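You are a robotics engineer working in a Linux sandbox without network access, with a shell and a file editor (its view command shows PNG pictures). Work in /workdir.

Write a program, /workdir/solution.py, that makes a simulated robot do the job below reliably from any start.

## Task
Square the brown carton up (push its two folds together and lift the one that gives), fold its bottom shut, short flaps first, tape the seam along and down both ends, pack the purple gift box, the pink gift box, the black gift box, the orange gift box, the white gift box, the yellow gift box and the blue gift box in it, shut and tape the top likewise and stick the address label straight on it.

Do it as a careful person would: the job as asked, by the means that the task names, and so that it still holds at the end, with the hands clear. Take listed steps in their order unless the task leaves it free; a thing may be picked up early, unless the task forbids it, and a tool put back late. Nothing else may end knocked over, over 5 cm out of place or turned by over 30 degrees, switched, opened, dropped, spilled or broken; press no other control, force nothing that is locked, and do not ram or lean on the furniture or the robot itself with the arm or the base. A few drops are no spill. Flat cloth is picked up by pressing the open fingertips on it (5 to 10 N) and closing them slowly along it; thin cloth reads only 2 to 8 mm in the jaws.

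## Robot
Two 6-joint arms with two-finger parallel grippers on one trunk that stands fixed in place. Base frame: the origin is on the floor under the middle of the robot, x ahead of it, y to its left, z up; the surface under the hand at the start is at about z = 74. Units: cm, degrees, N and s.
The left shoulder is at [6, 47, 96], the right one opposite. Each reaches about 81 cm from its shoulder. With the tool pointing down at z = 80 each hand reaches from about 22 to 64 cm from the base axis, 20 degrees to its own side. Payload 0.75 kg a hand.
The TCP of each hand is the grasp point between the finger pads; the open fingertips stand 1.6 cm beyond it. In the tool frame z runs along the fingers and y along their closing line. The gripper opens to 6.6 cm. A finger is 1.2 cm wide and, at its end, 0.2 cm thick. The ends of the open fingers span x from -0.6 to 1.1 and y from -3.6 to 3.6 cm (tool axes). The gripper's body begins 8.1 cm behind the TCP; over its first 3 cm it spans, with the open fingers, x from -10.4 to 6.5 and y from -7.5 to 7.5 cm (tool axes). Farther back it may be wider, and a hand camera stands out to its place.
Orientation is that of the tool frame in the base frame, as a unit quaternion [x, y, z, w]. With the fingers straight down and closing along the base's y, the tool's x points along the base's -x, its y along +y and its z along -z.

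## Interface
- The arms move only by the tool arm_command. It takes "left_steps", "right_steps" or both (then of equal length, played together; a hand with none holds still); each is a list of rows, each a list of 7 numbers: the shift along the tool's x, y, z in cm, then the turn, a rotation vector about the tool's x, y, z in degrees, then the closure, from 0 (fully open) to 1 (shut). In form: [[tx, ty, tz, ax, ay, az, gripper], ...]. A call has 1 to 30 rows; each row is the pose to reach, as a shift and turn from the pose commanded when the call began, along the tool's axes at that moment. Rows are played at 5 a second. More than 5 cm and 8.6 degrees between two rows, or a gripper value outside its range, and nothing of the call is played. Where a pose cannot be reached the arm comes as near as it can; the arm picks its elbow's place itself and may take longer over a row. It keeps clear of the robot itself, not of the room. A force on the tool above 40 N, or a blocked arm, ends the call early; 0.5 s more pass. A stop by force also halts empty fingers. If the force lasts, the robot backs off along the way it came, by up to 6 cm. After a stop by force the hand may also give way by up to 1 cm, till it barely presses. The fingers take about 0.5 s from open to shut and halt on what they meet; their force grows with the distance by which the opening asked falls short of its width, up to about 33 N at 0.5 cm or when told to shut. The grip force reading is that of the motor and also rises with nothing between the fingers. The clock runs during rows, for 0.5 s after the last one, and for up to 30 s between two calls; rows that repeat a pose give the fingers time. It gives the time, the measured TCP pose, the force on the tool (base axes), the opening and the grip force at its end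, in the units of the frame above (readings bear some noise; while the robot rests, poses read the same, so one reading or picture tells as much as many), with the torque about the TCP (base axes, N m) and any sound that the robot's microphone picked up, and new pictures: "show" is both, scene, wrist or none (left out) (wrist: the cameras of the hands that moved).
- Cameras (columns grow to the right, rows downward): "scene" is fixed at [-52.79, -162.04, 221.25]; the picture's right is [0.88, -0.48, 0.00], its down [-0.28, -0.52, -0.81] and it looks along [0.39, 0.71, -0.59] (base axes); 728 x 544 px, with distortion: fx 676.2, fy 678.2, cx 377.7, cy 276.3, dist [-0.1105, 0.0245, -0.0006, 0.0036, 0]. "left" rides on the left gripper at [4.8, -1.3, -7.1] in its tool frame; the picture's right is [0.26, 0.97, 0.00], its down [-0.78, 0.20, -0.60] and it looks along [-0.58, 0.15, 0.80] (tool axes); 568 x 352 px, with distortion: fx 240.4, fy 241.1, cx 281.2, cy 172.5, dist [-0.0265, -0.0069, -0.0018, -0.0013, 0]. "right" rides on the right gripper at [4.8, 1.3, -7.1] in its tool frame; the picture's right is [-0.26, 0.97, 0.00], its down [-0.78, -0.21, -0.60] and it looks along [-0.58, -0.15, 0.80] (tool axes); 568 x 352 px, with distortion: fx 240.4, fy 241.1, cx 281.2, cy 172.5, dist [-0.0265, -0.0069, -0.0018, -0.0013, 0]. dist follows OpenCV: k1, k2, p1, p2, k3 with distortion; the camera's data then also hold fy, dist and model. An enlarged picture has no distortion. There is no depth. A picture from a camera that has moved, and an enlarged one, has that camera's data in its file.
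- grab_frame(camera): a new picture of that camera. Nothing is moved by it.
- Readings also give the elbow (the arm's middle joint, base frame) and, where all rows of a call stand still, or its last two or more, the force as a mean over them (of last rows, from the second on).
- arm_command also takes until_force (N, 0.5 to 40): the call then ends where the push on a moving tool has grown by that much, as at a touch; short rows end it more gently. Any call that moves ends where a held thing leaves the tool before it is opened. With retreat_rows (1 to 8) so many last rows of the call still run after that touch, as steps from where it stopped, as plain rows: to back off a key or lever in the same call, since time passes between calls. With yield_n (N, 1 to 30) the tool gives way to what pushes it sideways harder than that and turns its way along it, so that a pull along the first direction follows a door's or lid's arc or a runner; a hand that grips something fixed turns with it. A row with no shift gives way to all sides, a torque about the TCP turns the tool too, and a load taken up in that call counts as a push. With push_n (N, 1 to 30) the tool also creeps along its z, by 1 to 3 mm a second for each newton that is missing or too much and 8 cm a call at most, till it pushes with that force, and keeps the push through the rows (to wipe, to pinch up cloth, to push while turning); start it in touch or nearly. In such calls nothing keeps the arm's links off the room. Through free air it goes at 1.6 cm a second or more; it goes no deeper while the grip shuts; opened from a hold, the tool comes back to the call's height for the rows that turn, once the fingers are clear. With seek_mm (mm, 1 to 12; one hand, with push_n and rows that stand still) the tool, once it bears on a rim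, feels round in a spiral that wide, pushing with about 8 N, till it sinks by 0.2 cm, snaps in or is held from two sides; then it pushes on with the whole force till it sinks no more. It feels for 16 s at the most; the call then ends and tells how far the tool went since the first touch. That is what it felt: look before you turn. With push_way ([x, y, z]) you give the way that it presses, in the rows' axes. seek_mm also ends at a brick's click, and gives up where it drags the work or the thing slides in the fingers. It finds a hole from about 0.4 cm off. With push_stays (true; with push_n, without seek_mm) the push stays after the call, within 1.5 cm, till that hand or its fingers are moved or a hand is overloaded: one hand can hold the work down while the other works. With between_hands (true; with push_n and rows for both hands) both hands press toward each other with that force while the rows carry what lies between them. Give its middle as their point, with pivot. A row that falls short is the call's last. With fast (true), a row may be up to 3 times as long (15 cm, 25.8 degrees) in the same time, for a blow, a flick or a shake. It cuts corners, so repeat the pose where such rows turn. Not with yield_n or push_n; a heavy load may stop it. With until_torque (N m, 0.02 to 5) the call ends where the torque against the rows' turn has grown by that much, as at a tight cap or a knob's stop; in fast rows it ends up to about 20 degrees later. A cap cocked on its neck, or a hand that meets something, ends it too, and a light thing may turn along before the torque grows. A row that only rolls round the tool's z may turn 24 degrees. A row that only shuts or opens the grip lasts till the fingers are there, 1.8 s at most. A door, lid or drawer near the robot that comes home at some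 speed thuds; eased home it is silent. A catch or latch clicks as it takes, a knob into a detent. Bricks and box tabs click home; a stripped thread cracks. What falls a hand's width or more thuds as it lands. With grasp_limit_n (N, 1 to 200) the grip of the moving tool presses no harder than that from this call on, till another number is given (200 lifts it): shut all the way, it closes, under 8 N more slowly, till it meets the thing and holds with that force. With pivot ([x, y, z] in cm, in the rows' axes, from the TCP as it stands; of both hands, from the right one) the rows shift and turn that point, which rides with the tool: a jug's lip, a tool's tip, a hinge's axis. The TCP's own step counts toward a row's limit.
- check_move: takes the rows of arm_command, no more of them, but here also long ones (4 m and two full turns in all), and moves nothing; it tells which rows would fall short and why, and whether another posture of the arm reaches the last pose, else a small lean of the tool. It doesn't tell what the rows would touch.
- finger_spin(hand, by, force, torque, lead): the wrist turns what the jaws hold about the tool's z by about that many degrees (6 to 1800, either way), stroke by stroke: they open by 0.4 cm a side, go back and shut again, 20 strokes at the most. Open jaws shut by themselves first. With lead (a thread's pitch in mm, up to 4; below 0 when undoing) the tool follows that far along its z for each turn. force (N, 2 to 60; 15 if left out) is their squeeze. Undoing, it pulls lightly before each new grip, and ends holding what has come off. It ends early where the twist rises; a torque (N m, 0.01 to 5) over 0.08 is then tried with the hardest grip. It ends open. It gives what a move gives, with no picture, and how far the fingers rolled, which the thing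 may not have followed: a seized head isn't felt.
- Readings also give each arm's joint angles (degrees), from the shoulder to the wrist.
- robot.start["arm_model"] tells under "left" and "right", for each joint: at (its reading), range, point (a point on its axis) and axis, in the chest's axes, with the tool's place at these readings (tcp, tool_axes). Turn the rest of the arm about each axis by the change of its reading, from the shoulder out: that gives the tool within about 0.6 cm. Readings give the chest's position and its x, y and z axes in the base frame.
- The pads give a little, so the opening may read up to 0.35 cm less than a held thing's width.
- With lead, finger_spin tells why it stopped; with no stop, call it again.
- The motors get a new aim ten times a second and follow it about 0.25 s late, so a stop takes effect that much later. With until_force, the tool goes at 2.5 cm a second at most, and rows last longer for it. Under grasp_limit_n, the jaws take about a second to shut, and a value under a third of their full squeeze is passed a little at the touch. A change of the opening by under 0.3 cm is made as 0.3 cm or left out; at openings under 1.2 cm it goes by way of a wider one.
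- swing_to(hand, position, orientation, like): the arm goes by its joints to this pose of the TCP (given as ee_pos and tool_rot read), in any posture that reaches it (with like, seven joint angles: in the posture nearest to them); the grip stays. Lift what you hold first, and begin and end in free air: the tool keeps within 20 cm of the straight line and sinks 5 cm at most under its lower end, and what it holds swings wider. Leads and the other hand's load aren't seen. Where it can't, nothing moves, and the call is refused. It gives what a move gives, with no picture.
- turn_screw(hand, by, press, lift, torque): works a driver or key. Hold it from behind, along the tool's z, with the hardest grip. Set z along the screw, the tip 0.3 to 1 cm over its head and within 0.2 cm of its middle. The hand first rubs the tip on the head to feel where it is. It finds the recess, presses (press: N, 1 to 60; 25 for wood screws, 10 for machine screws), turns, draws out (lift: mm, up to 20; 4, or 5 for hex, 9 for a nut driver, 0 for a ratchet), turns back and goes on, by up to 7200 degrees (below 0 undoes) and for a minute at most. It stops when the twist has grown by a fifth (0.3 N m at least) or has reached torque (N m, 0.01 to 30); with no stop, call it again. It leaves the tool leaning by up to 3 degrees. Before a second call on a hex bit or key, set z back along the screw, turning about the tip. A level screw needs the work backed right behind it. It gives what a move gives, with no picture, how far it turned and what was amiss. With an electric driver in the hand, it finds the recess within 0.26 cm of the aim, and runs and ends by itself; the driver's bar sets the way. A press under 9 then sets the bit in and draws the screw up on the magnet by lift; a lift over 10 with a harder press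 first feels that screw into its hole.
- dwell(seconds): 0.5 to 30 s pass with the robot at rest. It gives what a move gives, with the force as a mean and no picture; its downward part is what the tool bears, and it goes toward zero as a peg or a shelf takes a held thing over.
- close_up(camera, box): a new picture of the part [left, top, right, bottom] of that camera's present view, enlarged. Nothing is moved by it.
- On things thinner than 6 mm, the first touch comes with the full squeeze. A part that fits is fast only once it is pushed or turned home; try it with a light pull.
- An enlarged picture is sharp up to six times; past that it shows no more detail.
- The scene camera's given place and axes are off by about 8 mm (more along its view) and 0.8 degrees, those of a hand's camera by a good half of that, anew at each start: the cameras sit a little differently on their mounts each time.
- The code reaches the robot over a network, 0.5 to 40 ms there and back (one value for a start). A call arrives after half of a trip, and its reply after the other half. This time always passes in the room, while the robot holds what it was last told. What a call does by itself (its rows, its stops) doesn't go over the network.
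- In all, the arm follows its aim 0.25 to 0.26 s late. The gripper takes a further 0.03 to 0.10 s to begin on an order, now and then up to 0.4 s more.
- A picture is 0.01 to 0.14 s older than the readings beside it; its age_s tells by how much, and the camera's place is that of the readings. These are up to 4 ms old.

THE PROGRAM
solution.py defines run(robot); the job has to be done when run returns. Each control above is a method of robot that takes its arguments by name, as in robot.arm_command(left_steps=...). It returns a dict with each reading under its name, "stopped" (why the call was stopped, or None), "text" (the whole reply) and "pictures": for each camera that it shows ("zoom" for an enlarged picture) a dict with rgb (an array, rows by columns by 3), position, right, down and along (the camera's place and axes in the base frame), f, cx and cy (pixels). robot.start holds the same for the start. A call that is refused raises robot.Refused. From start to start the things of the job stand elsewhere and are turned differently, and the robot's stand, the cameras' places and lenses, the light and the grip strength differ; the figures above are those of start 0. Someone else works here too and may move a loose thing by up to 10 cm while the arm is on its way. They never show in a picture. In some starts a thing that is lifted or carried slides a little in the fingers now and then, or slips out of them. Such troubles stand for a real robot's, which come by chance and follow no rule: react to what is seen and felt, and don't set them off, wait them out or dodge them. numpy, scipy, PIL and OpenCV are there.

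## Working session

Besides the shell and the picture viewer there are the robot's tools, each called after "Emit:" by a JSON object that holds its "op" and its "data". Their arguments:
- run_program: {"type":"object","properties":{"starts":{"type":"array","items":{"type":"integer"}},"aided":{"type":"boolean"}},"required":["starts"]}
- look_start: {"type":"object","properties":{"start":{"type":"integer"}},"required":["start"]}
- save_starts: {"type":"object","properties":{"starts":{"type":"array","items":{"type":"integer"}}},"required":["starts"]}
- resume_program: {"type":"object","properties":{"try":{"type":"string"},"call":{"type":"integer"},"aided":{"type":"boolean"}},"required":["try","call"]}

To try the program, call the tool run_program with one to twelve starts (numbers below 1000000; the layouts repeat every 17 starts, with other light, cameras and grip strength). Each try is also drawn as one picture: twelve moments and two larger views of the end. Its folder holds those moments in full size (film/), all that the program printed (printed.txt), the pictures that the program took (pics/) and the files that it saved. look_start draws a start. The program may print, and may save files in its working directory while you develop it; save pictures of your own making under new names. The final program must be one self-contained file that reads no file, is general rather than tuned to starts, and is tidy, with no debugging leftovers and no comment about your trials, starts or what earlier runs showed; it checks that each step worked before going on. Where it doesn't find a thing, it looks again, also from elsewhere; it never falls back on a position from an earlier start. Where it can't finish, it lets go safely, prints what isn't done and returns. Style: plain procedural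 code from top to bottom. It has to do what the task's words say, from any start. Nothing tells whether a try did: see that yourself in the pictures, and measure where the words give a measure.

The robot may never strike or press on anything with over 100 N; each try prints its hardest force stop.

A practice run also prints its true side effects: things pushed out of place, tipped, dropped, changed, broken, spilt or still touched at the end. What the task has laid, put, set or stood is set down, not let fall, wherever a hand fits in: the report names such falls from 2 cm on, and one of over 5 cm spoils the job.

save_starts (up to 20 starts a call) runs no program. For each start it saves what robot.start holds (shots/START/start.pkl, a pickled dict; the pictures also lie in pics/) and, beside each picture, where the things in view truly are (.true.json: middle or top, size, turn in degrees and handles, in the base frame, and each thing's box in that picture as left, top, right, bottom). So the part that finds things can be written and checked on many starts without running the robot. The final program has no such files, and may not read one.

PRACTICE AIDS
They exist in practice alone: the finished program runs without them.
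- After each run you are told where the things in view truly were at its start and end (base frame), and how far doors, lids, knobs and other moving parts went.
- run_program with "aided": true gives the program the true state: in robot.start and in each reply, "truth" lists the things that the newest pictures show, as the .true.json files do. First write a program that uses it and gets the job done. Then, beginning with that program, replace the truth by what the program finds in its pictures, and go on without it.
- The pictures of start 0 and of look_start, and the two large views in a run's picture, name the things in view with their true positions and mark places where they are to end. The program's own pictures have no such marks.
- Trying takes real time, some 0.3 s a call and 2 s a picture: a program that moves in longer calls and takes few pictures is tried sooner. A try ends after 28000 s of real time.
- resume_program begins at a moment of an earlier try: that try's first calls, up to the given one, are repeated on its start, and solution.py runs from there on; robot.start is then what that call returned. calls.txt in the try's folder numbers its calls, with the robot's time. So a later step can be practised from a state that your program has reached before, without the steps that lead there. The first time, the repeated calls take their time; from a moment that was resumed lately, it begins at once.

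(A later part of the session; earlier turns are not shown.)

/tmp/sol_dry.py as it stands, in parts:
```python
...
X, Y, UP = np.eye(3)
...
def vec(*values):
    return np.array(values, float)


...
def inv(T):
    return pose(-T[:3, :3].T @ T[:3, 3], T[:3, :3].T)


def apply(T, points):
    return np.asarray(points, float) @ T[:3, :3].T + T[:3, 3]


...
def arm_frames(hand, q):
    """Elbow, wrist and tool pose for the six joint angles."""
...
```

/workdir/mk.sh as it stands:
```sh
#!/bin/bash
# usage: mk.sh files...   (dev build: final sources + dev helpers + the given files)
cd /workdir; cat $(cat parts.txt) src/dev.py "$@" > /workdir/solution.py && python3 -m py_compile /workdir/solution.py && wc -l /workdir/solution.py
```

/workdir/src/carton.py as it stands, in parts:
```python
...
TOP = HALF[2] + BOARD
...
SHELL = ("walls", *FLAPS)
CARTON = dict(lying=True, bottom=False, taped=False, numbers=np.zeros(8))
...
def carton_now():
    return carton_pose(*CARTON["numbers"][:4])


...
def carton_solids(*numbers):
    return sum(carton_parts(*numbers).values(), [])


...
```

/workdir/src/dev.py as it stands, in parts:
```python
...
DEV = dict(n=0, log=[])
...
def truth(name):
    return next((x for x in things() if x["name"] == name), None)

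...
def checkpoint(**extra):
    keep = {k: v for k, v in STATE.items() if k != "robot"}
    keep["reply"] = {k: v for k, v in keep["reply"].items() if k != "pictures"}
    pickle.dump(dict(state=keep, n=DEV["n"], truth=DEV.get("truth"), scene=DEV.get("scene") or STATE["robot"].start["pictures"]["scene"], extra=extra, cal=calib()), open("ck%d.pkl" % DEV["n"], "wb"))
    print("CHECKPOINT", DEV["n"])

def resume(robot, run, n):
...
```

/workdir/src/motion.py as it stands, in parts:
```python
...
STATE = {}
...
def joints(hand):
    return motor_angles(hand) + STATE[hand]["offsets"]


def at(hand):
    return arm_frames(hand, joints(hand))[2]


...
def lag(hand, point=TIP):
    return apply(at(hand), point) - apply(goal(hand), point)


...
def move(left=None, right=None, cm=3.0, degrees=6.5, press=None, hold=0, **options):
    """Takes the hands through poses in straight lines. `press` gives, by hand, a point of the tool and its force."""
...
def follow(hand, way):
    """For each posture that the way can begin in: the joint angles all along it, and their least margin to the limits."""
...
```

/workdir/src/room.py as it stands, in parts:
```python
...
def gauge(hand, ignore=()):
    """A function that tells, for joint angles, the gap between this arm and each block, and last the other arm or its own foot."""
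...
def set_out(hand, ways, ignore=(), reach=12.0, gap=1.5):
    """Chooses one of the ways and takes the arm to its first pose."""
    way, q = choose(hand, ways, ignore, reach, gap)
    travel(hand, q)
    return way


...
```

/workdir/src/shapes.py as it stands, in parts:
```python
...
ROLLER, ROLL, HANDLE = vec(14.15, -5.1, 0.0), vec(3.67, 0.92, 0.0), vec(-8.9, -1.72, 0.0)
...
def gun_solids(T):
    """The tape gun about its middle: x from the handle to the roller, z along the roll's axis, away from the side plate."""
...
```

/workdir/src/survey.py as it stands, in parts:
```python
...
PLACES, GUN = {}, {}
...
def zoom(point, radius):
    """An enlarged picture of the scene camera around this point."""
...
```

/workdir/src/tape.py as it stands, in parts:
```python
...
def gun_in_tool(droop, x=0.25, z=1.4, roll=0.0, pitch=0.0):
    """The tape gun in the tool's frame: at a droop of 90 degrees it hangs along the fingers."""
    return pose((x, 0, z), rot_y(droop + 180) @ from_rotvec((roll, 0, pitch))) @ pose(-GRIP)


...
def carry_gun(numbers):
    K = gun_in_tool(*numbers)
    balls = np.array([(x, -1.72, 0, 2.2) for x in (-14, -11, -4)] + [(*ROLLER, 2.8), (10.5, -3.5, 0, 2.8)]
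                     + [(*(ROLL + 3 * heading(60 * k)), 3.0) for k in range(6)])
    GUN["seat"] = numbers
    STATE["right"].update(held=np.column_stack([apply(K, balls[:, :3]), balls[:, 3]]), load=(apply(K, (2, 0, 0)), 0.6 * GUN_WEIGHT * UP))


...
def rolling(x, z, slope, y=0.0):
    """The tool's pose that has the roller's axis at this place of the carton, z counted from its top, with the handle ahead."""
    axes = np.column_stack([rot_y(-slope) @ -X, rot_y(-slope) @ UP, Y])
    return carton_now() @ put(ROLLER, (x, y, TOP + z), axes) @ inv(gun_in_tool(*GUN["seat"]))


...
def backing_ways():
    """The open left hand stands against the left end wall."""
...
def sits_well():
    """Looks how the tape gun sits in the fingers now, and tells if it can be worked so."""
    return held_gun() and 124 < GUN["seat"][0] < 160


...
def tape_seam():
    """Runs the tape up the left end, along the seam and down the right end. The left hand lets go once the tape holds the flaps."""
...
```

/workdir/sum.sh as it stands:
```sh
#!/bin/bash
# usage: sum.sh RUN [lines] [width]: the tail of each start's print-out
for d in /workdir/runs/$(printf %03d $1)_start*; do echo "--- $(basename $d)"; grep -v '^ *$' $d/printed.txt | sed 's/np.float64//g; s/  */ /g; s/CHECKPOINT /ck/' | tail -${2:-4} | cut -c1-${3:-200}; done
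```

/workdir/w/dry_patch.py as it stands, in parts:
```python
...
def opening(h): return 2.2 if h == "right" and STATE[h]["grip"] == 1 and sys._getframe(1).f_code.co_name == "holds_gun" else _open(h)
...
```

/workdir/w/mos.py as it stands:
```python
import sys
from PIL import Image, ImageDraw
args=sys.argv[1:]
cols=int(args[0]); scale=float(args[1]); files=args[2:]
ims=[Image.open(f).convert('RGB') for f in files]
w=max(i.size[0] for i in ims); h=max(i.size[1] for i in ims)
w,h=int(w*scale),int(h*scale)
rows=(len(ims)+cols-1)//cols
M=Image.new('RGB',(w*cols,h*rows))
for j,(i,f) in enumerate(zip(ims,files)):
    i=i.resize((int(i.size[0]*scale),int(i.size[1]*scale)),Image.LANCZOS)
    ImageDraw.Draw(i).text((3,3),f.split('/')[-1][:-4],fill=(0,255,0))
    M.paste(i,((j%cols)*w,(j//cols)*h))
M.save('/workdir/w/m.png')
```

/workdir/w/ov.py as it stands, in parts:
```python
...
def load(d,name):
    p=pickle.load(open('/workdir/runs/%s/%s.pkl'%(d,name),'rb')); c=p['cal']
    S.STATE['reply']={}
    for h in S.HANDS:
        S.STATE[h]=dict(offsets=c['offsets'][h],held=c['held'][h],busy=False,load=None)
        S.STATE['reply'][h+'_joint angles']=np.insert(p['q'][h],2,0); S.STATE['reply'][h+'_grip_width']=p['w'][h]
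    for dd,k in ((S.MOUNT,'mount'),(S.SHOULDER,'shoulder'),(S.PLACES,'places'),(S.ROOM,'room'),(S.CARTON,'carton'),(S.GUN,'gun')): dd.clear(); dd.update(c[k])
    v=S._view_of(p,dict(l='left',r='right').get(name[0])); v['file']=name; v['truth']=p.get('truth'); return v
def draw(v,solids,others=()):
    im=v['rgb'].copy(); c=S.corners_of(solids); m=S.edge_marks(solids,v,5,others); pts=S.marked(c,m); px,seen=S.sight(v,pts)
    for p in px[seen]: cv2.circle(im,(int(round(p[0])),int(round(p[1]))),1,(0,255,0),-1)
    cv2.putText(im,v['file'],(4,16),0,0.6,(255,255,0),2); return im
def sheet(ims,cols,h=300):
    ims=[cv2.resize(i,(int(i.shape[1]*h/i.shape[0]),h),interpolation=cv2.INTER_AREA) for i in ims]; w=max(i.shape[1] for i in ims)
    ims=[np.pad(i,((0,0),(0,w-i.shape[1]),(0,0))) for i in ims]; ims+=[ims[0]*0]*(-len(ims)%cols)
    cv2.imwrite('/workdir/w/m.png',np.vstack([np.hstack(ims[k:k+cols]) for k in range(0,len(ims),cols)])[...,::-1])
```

View /workdir/w/m.png

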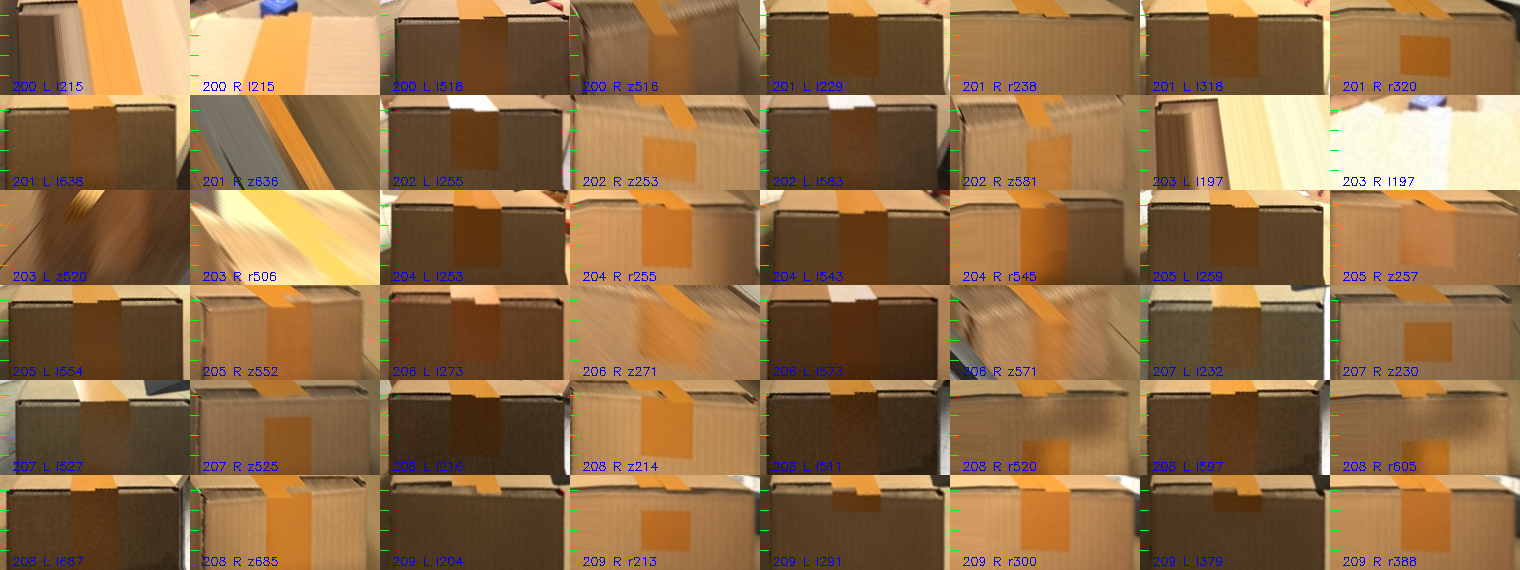

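```bash
cd /workdir && grep -n "def tints_at" -A12 src/*.py | cut -d- -f3- ; grep -n "^def peek" -A22 src/survey.py | cut -d- -f2- ; grep -n "^def zoom" -A14 src/survey.py | cut -d- -f2-
cat > w/e72.py <<'E'
_roll = roll
def roll(*places):
    _roll(*places); p = places[-1]; C = inv(carton_now()); K0 = gun_in_tool(*GUN["seat"])
    if p[2] < 60: print("  ", DEV["n"], "cmd", np.round(p, 1), "read", (apply(C @ at("right") @ K0, ROLLER) - TOP * UP).round(1), "left lag", (C[:3, :3] @ lag("left")).round(1)); zoom(apply(carton_now(), (12, 0, 3)), 9)
class Stop(Exception): pass
def tape_right_end():
    backing = set_out("left", backing_ways(), SHELL)
    move(left=backing[1:], cm=1.0)
    set_out("right", [[rolling(16.5, -0.7, 25)]], gap=1.0)
    sits_well(); checkpoint()
    variant(); raise Stop
def variant():
    roll((16, -4.8, 25)); roll((10, -4.8, 25)); roll((10, -2.5, 25)); roll((10, -0.5, 25)); roll((12.5, 1, 25)); roll((17, 3, 25))
def trial(robot):
    resume(robot, 123, 138)
    try: tape_seam()
    except Stop: pass
E
./mk.sh w/e72.py
```

```text
src/survey.py:153:def tints_at(view, points):
    """Redness, blueness and lightness at those of these points that show, and whether each is free of glare."""
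    pixels, seen = sight(view, points)
    colours = view["tone"][pixels[seen, 1].round().astype(int), pixels[seen, 0].round().astype(int)] ** 2
    logs = np.log(colours + 4)
    return np.column_stack([logs[:, 0] - logs[:, 1], logs[:, 2] - logs[:, 1], logs.mean(1)]), colours.max(1, initial=0) < 250


def is_brown(tints):
    return (tints[:, 0] > 0.03) & (tints[:, 1] < -0.12)


def gift_tint(views, place, others):
31:def peek(hand, target, bearing=0.0, tilt=15.0, roll=0.0, distance=30.0):
    """Aims the hand's camera at the target, leaning `tilt` toward a bearing counted from the shoulder's, if it can, and takes a picture."""
    outward = bearing_of(target - SHOULDER[hand])
    ways = []
    for share, more, further in [(s, m, f) for s, m in ((1, 0), (0.6, 0), (0.6, 15), (0.3, 30), (0, 45)) for f in (0, -5, 6)]:
        along = unit(lean(heading(outward + bearing * SIDE[hand]), tilt * share) + heading(outward) * np.tan(np.radians(more)))
        point = MOUNT[hand][:3, 3] + unit((-0.25, 0, 1)) * (distance + further)
        ways.append([put(point, target, facing(hand, target, along, roll * SIDE[hand]))])
    merit, _, _, q = rate(hand, ways, reach=8.0, gap=BERTH)
    if merit > 0:
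        travel(hand, q)
    return look(hand)


def stand_aside(hand, points):
    """Parks the arm where it hides the fewest of these points from the scene camera."""
    eye, gaps = eye_of(STATE["scene"])[:3, 3], gauge(hand)
    lines = (points - eye) / np.linalg.norm(points - eye, axis=1)[:, None]

    def cost(q):
        balls = arm_balls(hand, q)
        centres = balls[:, :3] - eye
        covered = ((centres ** 2).sum(1) - (lines @ centres.T) ** 2 < balls[:, 3] ** 2).any(1)
21:def zoom(point, radius):
    """An enlarged picture of the scene camera around this point."""
    whole = dict(STATE["scene"], eye=eye_of(STATE["scene"]))
    size = vec(*whole["rgb"].shape[1::-1])
    half = np.minimum(size / size[1] * radius * scale_at(whole, point), size / 2 - 1)
    middle = np.clip(project(whole, point)[0], half, size - 1 - half)
    box = np.round([middle - half, middle + half]).astype(int).ravel().tolist()
    return view_of(call("close_up", camera="scene", box=box)["pictures"]["zoom"])


def peek(hand, target, bearing=0.0, tilt=15.0, roll=0.0, distance=30.0):
    """Aims the hand's camera at the target, leaning `tilt` toward a bearing counted from the shoulder's, if it can, and takes a picture."""
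    outward = bearing_of(target - SHOULDER[hand])
    ways = []
    for share, more, further in [(s, m, f) for s, m in ((1, 0), (0.6, 0), (0.6, 15), (0.3, 30), (0, 45)) for f in (0, -5, 6)]:
2689 /workdir/solution.py
```

Emit:
{"op": "resume_program", "data": {"try": "123_start209", "call": 138}}

```text
start 209: the program ran to its end; ended at 355 s after 66 calls; force stops 0; side effects: order carton left is still touched; order gun is still touched; picture: runs/126_start209/film.png
truly, at the start (base frame, cm): purple gift box middle [26.6, 20.2, 75.9], turned -87.0 degrees; brown carton inside top [35.2, 2.5, 82.8], turned -90.0 degrees; pink gift box middle [24.4, 28.7, 75.9], turned 148.0 degrees; black gift box middle [58.2, 0.0, 75.9], turned -158.0 degrees; orange gift box middle [38.0, 39.8, 75.9], turned -177.0 degrees; white gift box middle [43.0, -51.0, 75.9], turned -14.0 degrees; yellow gift box middle [32.4, -56.6, 75.9], turned 162.0 degrees; blue gift box middle [55.4, -55.3, 75.9], turned 118.0 degrees; address label middle [51.2, 26.0, 81.5], turned -90.0 degrees; brown carton left bottom flap middle [30.7, 6.0, 74.9], turned to 0.0 degrees (shut 90.0, open 0.0); brown carton left wall middle [39.7, 6.0, 74.9], turned to 2.0 degrees (shut 90.0, open 0.0); brown carton front bottom flap middle [30.3, 2.5, 74.2], turned to 0.0 degrees (shut 90.0, open 0.0); brown carton left top flap middle [48.7, 6.0, 74.9], turned to 0.0 degrees (shut 90.0, open 0.0); brown carton back bottom flap middle [30.3, -14.5, 75.2], turned to 0.0 degrees (shut 90.0, open 0.0); brown carton right bottom flap middle [30.7, -18.0, 74.5], turned to -0.0 degrees (shut 90.0, open 0.0); brown carton front top flap middle [49.1, 2.5, 74.2], turned to 0.0 degrees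 (shut 90.0, open 0.0)
truly, at the end (base frame, cm): brown carton middle [29.3, -8.1, 87.6], turned -48.0 degrees; purple gift box middle [26.6, 20.2, 75.9], turned -87.0 degrees; brown carton inside top [35.8, -2.3, 92.1], turned -48.0 degrees; pink gift box middle [24.4, 28.7, 75.9], turned 148.0 degrees; black gift box middle [51.6, 41.7, 75.9], turned 174.0 degrees; orange gift box middle [38.0, 39.8, 75.9], turned -177.0 degrees; white gift box middle [43.0, -51.0, 75.9], turned -14.0 degrees; yellow gift box middle [32.4, -56.6, 75.9], turned 162.0 degrees; blue gift box middle [55.4, -55.3, 75.9], turned 118.0 degrees; address label middle [51.2, 26.0, 81.5], turned -90.0 degrees; brown carton left wall middle [27.9, 6.5, 87.6], turned to 87.7 degrees (shut 90.0, open 0.0); brown carton left bottom flap middle [30.6, 3.2, 91.4], turned to 101.9 degrees (shut 90.0, open 0.0); red tape gun middle [53.3, -24.3, 104.9], turned 135.0 degrees; brown carton left top flap middle [27.9, 6.5, 78.7], turned to -0.0 degrees (shut 90.0, open 0.0); brown carton front bottom flap middle [32.5, -5.3, 92.8], turned to 89.0 degrees (shut 90.0, open 0.0); brown carton back bottom flap middle [39.5, 0.1, 92.8], turned to 88.7 degrees (shut 90.0, open 0.0)
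truly, parts that move: brown carton left bottom flap turns from 90 (shut) to 0 (open) degrees: 0 at the start, 0 to 103 on the way, 101.9 at the end; brown carton left wall turns from 90 (shut) to 0 (open) degrees: 2 at the start, 2 to 87.7 on the way, 87.7 at the end; brown carton front bottom flap turns from 90 (shut) to 0 (open) degrees: 0 at the start, 0 to 90.6 on the way, 89 at the end; brown carton left top flap turns from 90 (shut) to 0 (open) degrees: 0 at the start, 0 to 0 on the way, -0 at the end; brown carton back bottom flap turns from 90 (shut) to 0 (open) degrees: 0 at the start, 0 to 90.3 on the way, 88.7 at the end; brown carton right bottom flap turns from 90 (shut) to 0 (open) degrees: -0 at the start, -0 to 102.8 on the way, 102.3 at the end; brown carton front top flap turns from 90 (shut) to 0 (open) degrees: 0 at the start, 0 to 0.8 on the way, 0.8 at the end; brown carton right wall turns from 90 (shut) to 0 (open) degrees: 87.7 at the start, 87.7 to 87.7 on the way, 87.7 at the end
```

```bash
cd /workdir && ./sum.sh 126 9 170; cd runs/126_start209; python3 /workdir/w/mos.py 3 0.7 $(ls z*.png | tail -6)
```

```text
--- 126_start209
glance [ 36.5 -2.2 -50.2 2.4 89.7 92.4 106.6 107. ] 0.71
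gun [139.1 0.9 1.3 0.4 -0.9] 0.6 0.59
ck192
 193 cmd [16. -4.8 25. ] read [16.2 0.5 -4.1] left lag [ 0.1 0. -0.1]
 195 cmd [10. -4.8 25. ] read [11. 0.7 -4.9] left lag [ 0.1 0. -0.1]
 197 cmd [10. -2.5 25. ] read [10.8 0.7 -2.9] left lag [ 0.1 0. -0.1]
 199 cmd [10. -0.5 25. ] read [10.8 0.7 -1. ] left lag [ 0.1 0. -0.1]
 201 cmd [12.5 1. 25. ] read [12.3 0.6 1.7] left lag [ 0.1 0. -0.1]
 203 cmd [17 3 25] read [16.8 0.5 3.7] left lag [ 0.1 0. -0.1]
```

View /workdir/w/m.png

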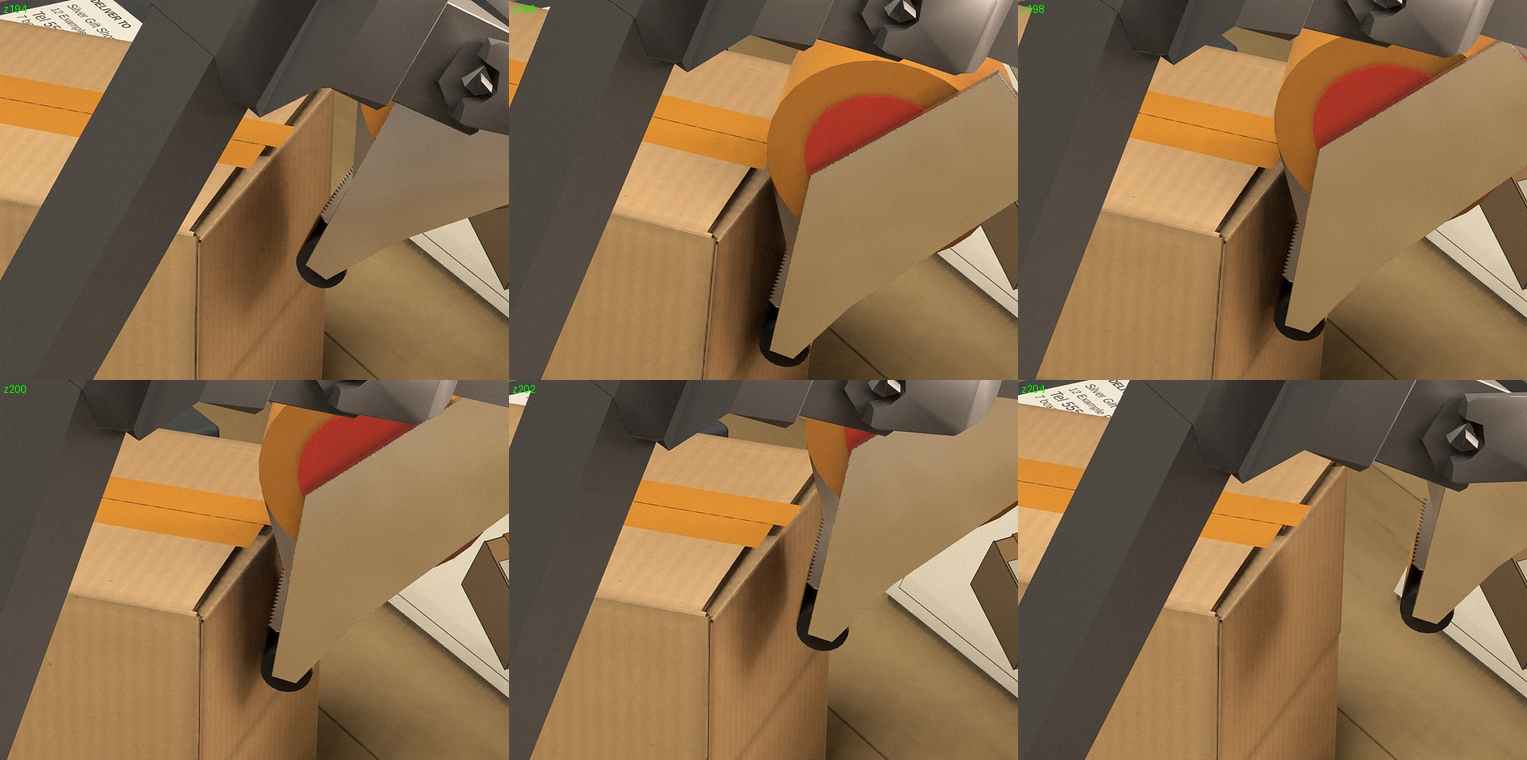

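```bash
cd /workdir && cat > w/t1.py <<'E'
import sys; sys.path.insert(0,'/workdir/w'); import ov; from ov import S; import numpy as np
np.set_printoptions(precision=1,suppress=True)
d=sys.argv[1]; ims=[]
for n in sys.argv[2:]:
    v=ov.load(d,n); T=S.at('right'); G=T@S.gun_in_tool(*S.GUN['seat']); C=S.carton_now()
    ims.append(ov.draw(v,S.gun_solids(G)+S.carton_solids(*S.CARTON['numbers'])))
    t=[x for x in (v['truth'] or []) if 'gun' in x['name']] if isinstance(v['truth'],list) else None
    print(n,'believed gun mid',G[:3,3],t)
ov.sheet(ims,3,420)
E
python3 w/t1.py 126_start209 z194 z196 z200 z204 z191 l190; ls runs/126_start209/*.png | tail -30 | xargs -n1 basename | tr '\n' ' '
```

```text
z194 believed gun mid [ 53.9 -22.7  99.3] []
z196 believed gun mid [ 50.5 -18.5  98.8] []
z200 believed gun mid [ 50.4 -18.4 102.7] []
z204 believed gun mid [ 54.4 -23.2 107.1] []
film.png l148.png l153.png l158.png l163.png l165.png l171.png l182.png l191.png r141.png z142.png z149.png z154.png z159.png z164.png z166.png z172.png z183.png z192.png z194.png z196.png z198.png z200.png z202.png z204.png Traceback (most recent call last):
  File "/workdir/w/t1.py", line 5, in <module>
    v=ov.load(d,n); T=S.at('right'); G=T@S.gun_in_tool(*S.GUN['seat']); C=S.carton_now()
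  File "/workdir/w/ov.py", line 5, in load
    p=pickle.load(open('/workdir/runs/%s/%s.pkl'%(d,name),'rb')); c=p['cal']
                  ~~~~^^^^^^^^^^^^^^^^^^^^^^^^^^^^^^^^^^^^^^^^^
FileNotFoundError: [Errno 2] No such file or directory: '/workdir/runs/126_start209/z191.pkl'
```

View /workdir/w/m.png

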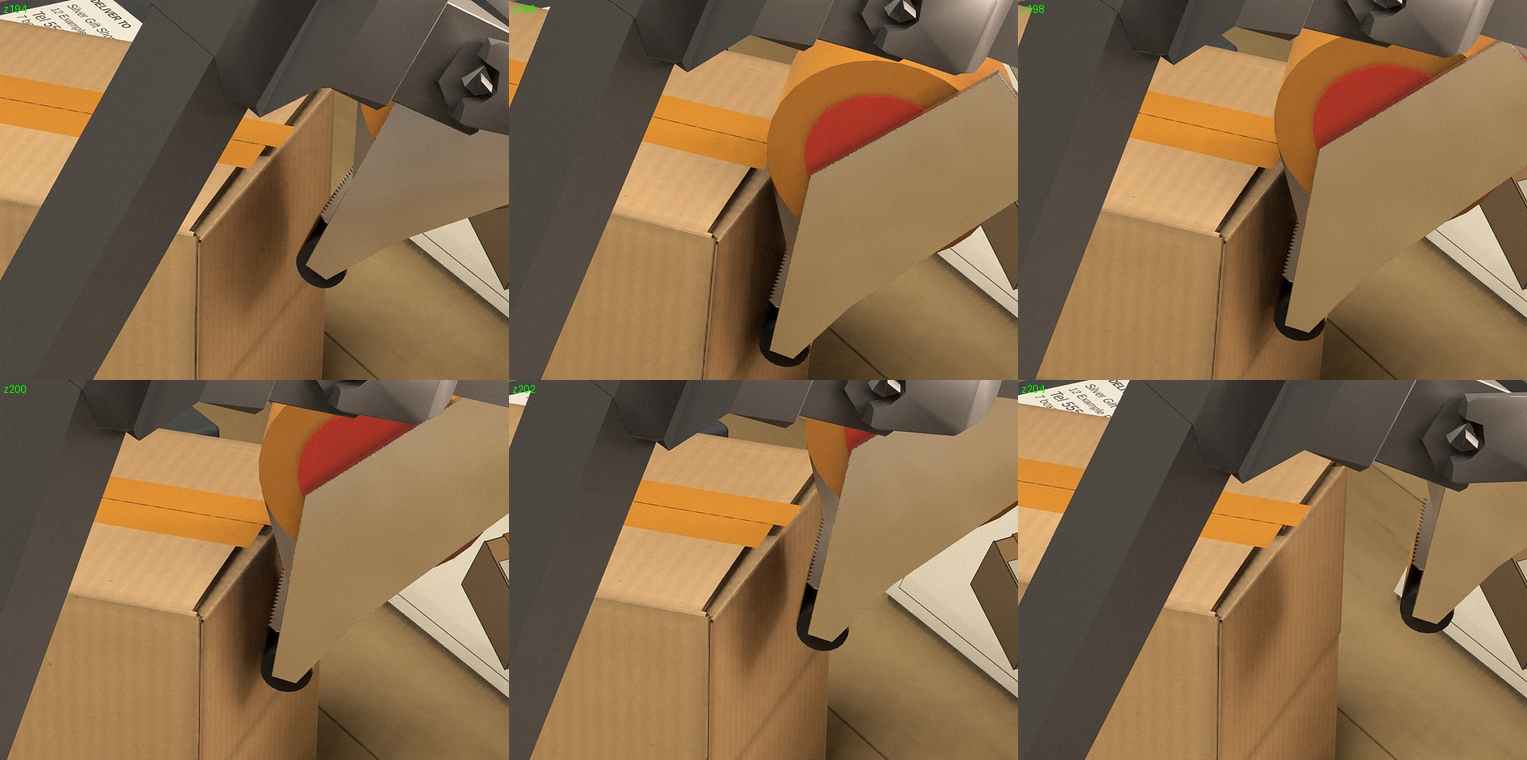

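```bash
cd /workdir && cat > w/t2.py <<'E'
import sys,glob,os,pickle; sys.path.insert(0,'/workdir/w'); import ov; from ov import S; import numpy as np
np.set_printoptions(precision=1,suppress=True,linewidth=200)
first=True
for d in sys.argv[1:]:
    d=os.path.basename(d); out={}
    for f in sorted(glob.glob('/workdir/runs/%s/z[0-9]*.pkl'%d)):
        n=os.path.basename(f)[:-4]; p=pickle.load(open(f,'rb'))
        if 'gun' in p['cal']['places'] or 'seat' not in p['cal']['gun']: continue
        t=p['truth']; t=t['things'] if isinstance(t,dict) else t; t=[x for x in t if 'tape gun' in x['name']]
        if not t: continue
        if first: print(t); first=False
        v=ov.load(d,n); G=S.at('right')@S.gun_in_tool(*S.GUN['seat']); C=S.carton_now(); r=S.apply(S.inv(C)@G,S.ROLLER)-S.TOP*S.UP
        key='R' if abs(r[0]-16.5)<1.5 and abs(r[1])<2 else 'L' if abs(r[0]+16.5)<2 and abs(r[1])<2 else 'L2' if abs(r[0]+12.5)<1.5 and abs(r[1])<2 else 'T' if abs(r[0]-12)<1.5 and abs(r[1])<2 else None
        if key: out.setdefault(key,[]).append(C[:3,:3].T@(np.array(t[0]['centre'])-G[:3,3]))
    print(d[-3:],' | '.join('%s %s'%(k,' '.join(map(str,out[k][:2]))) for k in ('L','T','R') if k in out))
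E
python3 w/t2.py runs/123_start*
```

```text
[{'name': 'red tape gun', 'centre': [39.3, -24.4, 91.6], 'size': [30.7, 12.5, 5.8], 'yaw': -178.0, 'tilt': 95, 'foot_top_z': [76.0, 107.2], 'handles': [[40.0, -26.1, 101.0]]}]
200 L [-0.1  0.2 -0.1] [-0.1  0.2 -0.2] | T [ 0.1  0.1 -0.2] [-0.2  0.1 -0.2] | R [-0.2 -0.  -0.3] [-0.2 -0.   0. ]
201 L [ 0.1  0.  -0. ] [ 0.2  0.  -0.2] | T [ 0.1  0.2 -0.4] [-0.   0.  -0.4] | R [-0.4  0.1 -0.4] [-0.3 -0.  -0.2]
202 L [-0.2 -0.3 -0.5] [-0.2 -0.2 -0.1] | T [-0.2 -0.4 -0.3] [-0.1 -0.5 -0.1] | R [-0.4 -0.4 -0.1] [-0.3 -0.6 -0.1]
203 L [-0.6 -0.2 -0.1] [-0.6 -0.6  0. ] | T [-0.4 -0.3 -0.3] [-0.4 -0.7 -0. ] | R [-0.9 -0.3 -0.4] [-0.7 -0.4 -0.1]
204 L [-0.1 -0.1  0.2] [-0.1 -0.1  0.2] | T [-0.4  0.1 -0.2] [-0.4  0.1 -0.5] | R [-0.8  0.2 -0.1] [-0.7  0.3 -0.3]
205 L [-0.2  0.1 -0.1] [-0.2  0.2 -0. ] | T [-0.3 -0.1 -0.4] [-0.3 -0.1 -0.3] | R [-0.6 -0.  -0.4] [-0.7 -0.1 -0.6]
206 L [-0.7 -0.6 -0.9] [-0.8 -0.7 -0. ] | T [-0.7 -0.8 -0.5] [-0.8 -0.8 -0.4] | R [-2.  -0.7 -1.1] [-1.2 -0.8 -0.3]
207 L [-0.2  0.   0.3] [-0.3  0.1  0.2] | T [-0.2  0.3 -0.2] [-0.2  0.2 -0.2] | R [-0.5  0.6 -0.1] [-0.6  0.6 -0.1]
208 L [-0.  -0.2 -0.2] [ 0.1 -0.2 -0.3] | T [ 0.  -0.1 -0.4] [ 0.1 -0.1 -0.3] | R [-0.2 -0.1 -0.2] [-0.1 -0.1 -0.3]
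209 L [-0.5 -0.5 -0.3] [-0.5 -0.5 -0.2] | T [-0.6 -0.1 -0.3] [-0.6 -0.  -0.3] | R [-0.7 -0.1 -0.4] [-0.6 -0.  -0.2]
```

```bash
cd /workdir && python3 w/t1.py 126_start209 z192 z194 z196 z200 z202 z204
```

```text
z192 believed gun mid [ 54.  -22.9 103.2] []
z194 believed gun mid [ 53.9 -22.7  99.3] []
z196 believed gun mid [ 50.5 -18.5  98.8] []
z200 believed gun mid [ 50.4 -18.4 102.7] []
z202 believed gun mid [ 51.6 -19.7 105.1] []
z204 believed gun mid [ 54.4 -23.2 107.1] []
```

View /workdir/w/m.png

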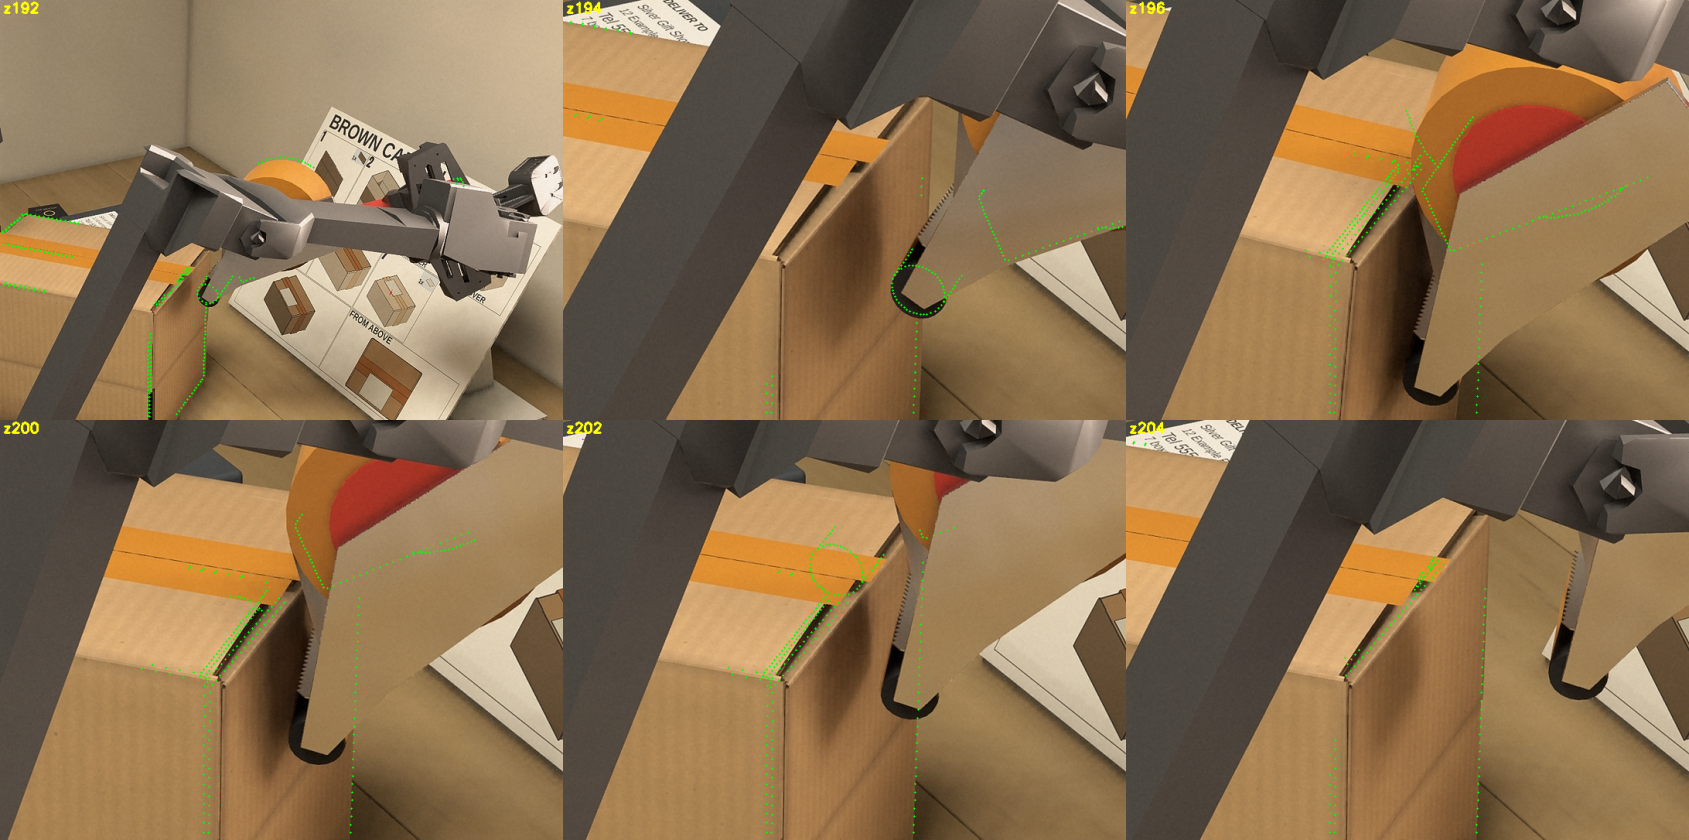

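```bash
cd /workdir && cat > w/t3.py <<'E'
import sys,glob,os,pickle; sys.path.insert(0,'/workdir/w'); import ov; from ov import S; import numpy as np
np.set_printoptions(precision=1,suppress=True,linewidth=200)
def cases(d):
    for f in sorted(glob.glob('/workdir/runs/%s/z[0-9]*.pkl'%d)):
        n=os.path.basename(f)[:-4]; p=pickle.load(open(f,'rb'))
        if 'gun' in p['cal']['places'] or 'seat' not in p['cal']['gun']: continue
        v=ov.load(d,n); G=S.at('right')@S.gun_in_tool(*S.GUN['seat']); r=S.apply(S.inv(S.carton_now())@G,S.ROLLER)
        if abs(r[0]-16.5)<1.5 and abs(r[1])<2: yield n
if __name__=='__main__':
  for d in sys.argv[1:]:
    for n in cases(d):
        ov.load(d,n); print(d,n,S.CARTON['numbers'][:3],'bottom' if not S.CARTON['bottom'] else 'top','wrist',S.arm_frames('right',S.joints('right'))[1],'fingers',S.carton_now()[:3,:3].T@S.at('right')[:3,2])
        for droop in (0,20,45,70,90,115,140,155):
            row=[]
            for slope in (-15,-9,0,8,16,25):
                S.carry_gun(S.vec(droop,*S.HANGING)); S.STATE['right']['held']=np.zeros((0,4))
                way=[S.rolling(16,0,slope),S.rolling(11.5,0,slope),S.rolling(11.5,-5.5,slope),S.rolling(15,-5.5,slope)]
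                g=S.gauge('right',S.SHELL); best=(-99,-9)
                for qs,m in S.follow('right',way):
                    if m>best[0]: best=(m,min(g(q).min() for q in qs))
                row.append('%4.0f/%4.1f'%best)
            print('  droop',droop,' '.join(row))
E
python3 w/t3.py 123_start200
```

```text
123_start200 z200 [ 36.5  -2.2 -52. ] bottom wrist [ 52.9 -48.9 110.7] fingers [-0.6  0.8 -0.3]
  droop 0  -99/-9.0  -99/-9.0  -99/-9.0  -99/-9.0  -99/-9.0  -99/-9.0
  droop 20  -99/-9.0  -99/-9.0  -99/-9.0  -99/-9.0  -99/-9.0  -99/-9.0
  droop 45  -99/-9.0  -99/-9.0  -99/-9.0  -99/-9.0  -99/-9.0  -99/-9.0
  droop 70  -99/-9.0  -99/-9.0  -99/-9.0  -99/-9.0  -99/-9.0  -99/-9.0
  droop 90  -99/-9.0  -99/-9.0  -99/-9.0  -99/-9.0  -99/-9.0  -99/-9.0
  droop 115  -15/ 2.5   -9/ 5.6   -3/ 5.0    6/ 6.2   12/ 7.4   15/ 7.5
  droop 140    6/-0.5   11/ 0.8   19/ 5.0   26/ 6.5   33/ 7.5   35/ 7.5
  droop 155   14/ 0.5   19/ 2.2   26/ 5.7   33/ 7.5   35/ 7.5   34/ 7.5
123_start200 z498 [ 36.4  -3.  -48.9] top wrist [ 55.6 -49.  102. ] fingers [-0.6  0.8 -0.3]
  droop 0  -99/-9.0  -99/-9.0  -99/-9.0  -99/-9.0  -99/-9.0  -99/-9.0
  droop 20  -99/-9.0  -99/-9.0  -99/-9.0  -99/-9.0  -99/-9.0  -99/-9.0
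  droop 45  -99/-9.0  -99/-9.0  -99/-9.0  -99/-9.0  -99/-9.0  -99/-9.0
  droop 70  -99/-9.0  -99/-9.0  -99/-9.0  -99/-9.0  -99/-9.0  -99/-9.0
  droop 90  -99/-9.0  -99/-9.0  -99/-9.0  -99/-9.0  -99/-9.0  -99/-9.0
  droop 115  -99/-9.0  -99/-9.0  -99/-9.0  -99/-9.0  -99/-9.0   11/ 7.5
  droop 140   -9/-7.0   -7/-4.1    3/ 0.3   11/ 4.3   19/ 7.3   28/ 7.5
  droop 155   -3/-6.5    3/-3.8   11/ 0.3   18/ 4.1   25/ 7.5   33/ 7.5
```

```bash
cd /workdir && cat > w/e73.py <<'E'
def gt(tag):
    v = zoom(apply(carton_now(), (20, 0, 8)), 18); t = truth("red tape gun"); C = carton_now(); G = at("right") @ gun_in_tool(*GUN["seat"])
    out = t and (C[:3, :3].T @ (t["centre"] - G[:3, 3]), "handle", C[:3, :3].T @ (t["handles"][0] - apply(G, HANDLE)), t["yaw"], t["tilt"])
    print("  ", DEV["n"], tag, "read", (apply(inv(C) @ G, ROLLER) - TOP * UP).round(1), "w", opening("right"), "F", (C[:3, :3].T @ STATE["reply"]["right_wrist_force"]).round(0), "true-believed", out, "carton", truth("brown carton inside") and truth("brown carton inside")["top"])
def trial(robot):
    resume(robot, 126, 192)
    gt("start")
    for p in [(14, -0.7, 25), (13, -0.7, 25), (12, -0.7, 25), (11, -0.7, 25), (10, -0.7, 25), (10, -3, 25), (10, -5.5, 25), (16, -5.5, 25), (20, -1, 25)]:
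        roll(p); gt(p)
E
./mk.sh w/e73.py
```

```text
2681 /workdir/solution.py
```

Emit:
{"op": "resume_program", "data": {"try": "126_start209", "call": 192, "aided": true}}

```text
start 209: the program ran to its end; ended at 357 s after 19 calls; force stops 0; side effects: order carton left is still touched; order gun is still touched; picture: runs/127_start209/film.png
truly, at the start (base frame, cm): purple gift box middle [26.6, 20.2, 75.9], turned -87.0 degrees; brown carton inside top [35.2, 2.5, 82.8], turned -90.0 degrees; pink gift box middle [24.4, 28.7, 75.9], turned 148.0 degrees; black gift box middle [58.2, 0.0, 75.9], turned -158.0 degrees; orange gift box middle [38.0, 39.8, 75.9], turned -177.0 degrees; white gift box middle [43.0, -51.0, 75.9], turned -14.0 degrees; yellow gift box middle [32.4, -56.6, 75.9], turned 162.0 degrees; blue gift box middle [55.4, -55.3, 75.9], turned 118.0 degrees; address label middle [51.2, 26.0, 81.5], turned -90.0 degrees; brown carton left bottom flap middle [30.7, 6.0, 74.9], turned to 0.0 degrees (shut 90.0, open 0.0); brown carton left wall middle [39.7, 6.0, 74.9], turned to 2.0 degrees (shut 90.0, open 0.0); brown carton front bottom flap middle [30.3, 2.5, 74.2], turned to 0.0 degrees (shut 90.0, open 0.0); brown carton left top flap middle [48.7, 6.0, 74.9], turned to 0.0 degrees (shut 90.0, open 0.0); brown carton back bottom flap middle [30.3, -14.5, 75.2], turned to 0.0 degrees (shut 90.0, open 0.0); brown carton right bottom flap middle [30.7, -18.0, 74.5], turned to -0.0 degrees (shut 90.0, open 0.0); brown carton front top flap middle [49.1, 2.5, 74.2], turned to 0.0 degrees (shut 90.0, open 0.0)
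truly, at the end (base frame, cm): brown carton middle [29.5, -8.0, 87.6], turned -48.0 degrees; purple gift box middle [26.6, 20.2, 75.9], turned -87.0 degrees; brown carton inside top [35.9, -2.2, 92.1], turned -48.0 degrees; pink gift box middle [24.4, 28.7, 75.9], turned 148.0 degrees; black gift box middle [51.6, 41.7, 75.9], turned 174.0 degrees; orange gift box middle [38.0, 39.8, 75.9], turned -177.0 degrees; white gift box middle [43.0, -51.0, 75.9], turned -14.0 degrees; yellow gift box middle [32.4, -56.6, 75.9], turned 162.0 degrees; blue gift box middle [55.4, -55.3, 75.9], turned 118.0 degrees; address label middle [51.2, 26.0, 81.5], turned -90.0 degrees; red tape gun middle [55.2, -26.5, 101.0], turned 135.0 degrees; brown carton left top flap middle [28.0, 6.6, 78.7], turned to -0.0 degrees (shut 90.0, open 0.0); brown carton front bottom flap middle [32.7, -5.1, 92.8], turned to 89.0 degrees (shut 90.0, open 0.0); brown carton back bottom flap middle [39.6, 0.2, 92.8], turned to 88.7 degrees (shut 90.0, open 0.0); brown carton back wall middle [42.8, 3.1, 87.6], turned to 92.3 degrees (shut 90.0, open 0.0); brown carton front top flap middle [29.5, -8.0, 78.3], turned to 0.8 degrees (shut 90.0, open 0.0)
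truly, parts that move: brown carton left bottom flap turns from 90 (shut) to 0 (open) degrees: 0 at the start, 0 to 103 on the way, 101.8 at the end; brown carton left wall turns from 90 (shut) to 0 (open) degrees: 2 at the start, 2 to 87.7 on the way, 87.7 at the end; brown carton front bottom flap turns from 90 (shut) to 0 (open) degrees: 0 at the start, 0 to 90.6 on the way, 89 at the end; brown carton left top flap turns from 90 (shut) to 0 (open) degrees: 0 at the start, 0 to 0 on the way, -0 at the end; brown carton back bottom flap turns from 90 (shut) to 0 (open) degrees: 0 at the start, 0 to 90.3 on the way, 88.7 at the end; brown carton right bottom flap turns from 90 (shut) to 0 (open) degrees: -0 at the start, -0 to 102.8 on the way, 102.3 at the end; brown carton front top flap turns from 90 (shut) to 0 (open) degrees: 0 at the start, 0 to 0.8 on the way, 0.8 at the end; brown carton right wall turns from 90 (shut) to 0 (open) degrees: 87.7 at the start, 87.7 to 87.7 on the way, 87.7 at the end
```

```bash
cd /workdir && ./sum.sh 127 12 230 | sed 's/array//g'; cd runs/127_start209; python3 /workdir/w/mos.py 3 0.7 $(ls z*.png | tail -9)
```

```text
--- 127_start209
 193 start read [16.4 0.3 -0.7] w 2.18 F [-1. -2. -3.] true-believed (([-0.49, -0.35, -0.05]), 'handle', ([-0.09, -0.35, 0.12]), 129.0, 89) carton [36.0, -2.2, 92.1]
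 195 (14, -0.7, 25) read [14. 0.5 -0.3] w 2.19 F [ 7. 8. -4.] true-believed (([-0.51, -0.37, -0.19]), 'handle', ([-0.09, -0.33, 0.08]), 129.0, 88) carton [36.0, -2.2, 92.1]
 197 (13, -0.7, 25) read [13.3 0.6 -0.6] w 2.24 F [ 8. 9. -4.] true-believed (([-0.43, -0.33, -0.52]), 'handle', ([-0.2 , -0.33, 0.19]), 129.0, 88) carton [36.0, -2.2, 92.1]
 199 (12, -0.7, 25) read [12.6 0.5 -0.8] w 2.35 F [ 7. 5. -6.] true-believed (([-0.26, -0.33, -0.97]), 'handle', ([-0.16, -0.33, 0.28]), 129.0, 88) carton [36.0, -2.2, 92.1]
 201 (11, -0.7, 25) read [11.8 0.5 -0.8] w 2.5 F [ 9. 7. -5.] true-believed (([-0.17, -1.03, -1.68]), 'handle', ([-0.4 , -0.33, 0.13]), 132.0, 84) carton [35.9, -2.2, 92.1]
 203 (10, -0.7, 25) read [11.2 0.6 -0.9] w 2.62 F [10. 8. -5.] true-believed (([ 0.03, -1.37, -1.96]), 'handle', ([-0.33, -0.35, 0.14]), 133.0, 82) carton [35.9, -2.2, 92.1]
 205 (10, -3, 25) read [11.1 0.7 -2.8] w 2.65 F [ 6. 1. -1.] true-believed (([-0.01, -1.4 , -2.13]), 'handle', ([-0.43, -0.43, 0.05]), 133.0, 82) carton [35.9, -2.2, 92.1]
 207 (10, -5.5, 25) read [11. 0.7 -5.3] w 2.65 F [ 5. 1. -1.] true-believed (([ 0.07, -1.44, -2.13]), 'handle', ([-0.44, -0.42, 0.19]), 133.0, 82) carton [35.9, -2.2, 92.2]
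 209 (16, -5.5, 25) read [15.9 0.6 -4.9] w 2.65 F [-6. -6. -3.] true-believed (([ 0.1 , -1.46, -2.09]), 'handle', ([-0.35, -0.42, 0.18]), 134.0, 82) carton [35.9, -2.2, 92.1]
 211 (20, -1, 25) read [19.8 0.5 -0.3] w 2.65 F [-7. -7. -6.] true-believed (([ 0.06, -1.45, -2.12]), 'handle', ([-0.33, -0.35, 0.16]), 135.0, 82) carton [35.9, -2.2, 92.1]
```

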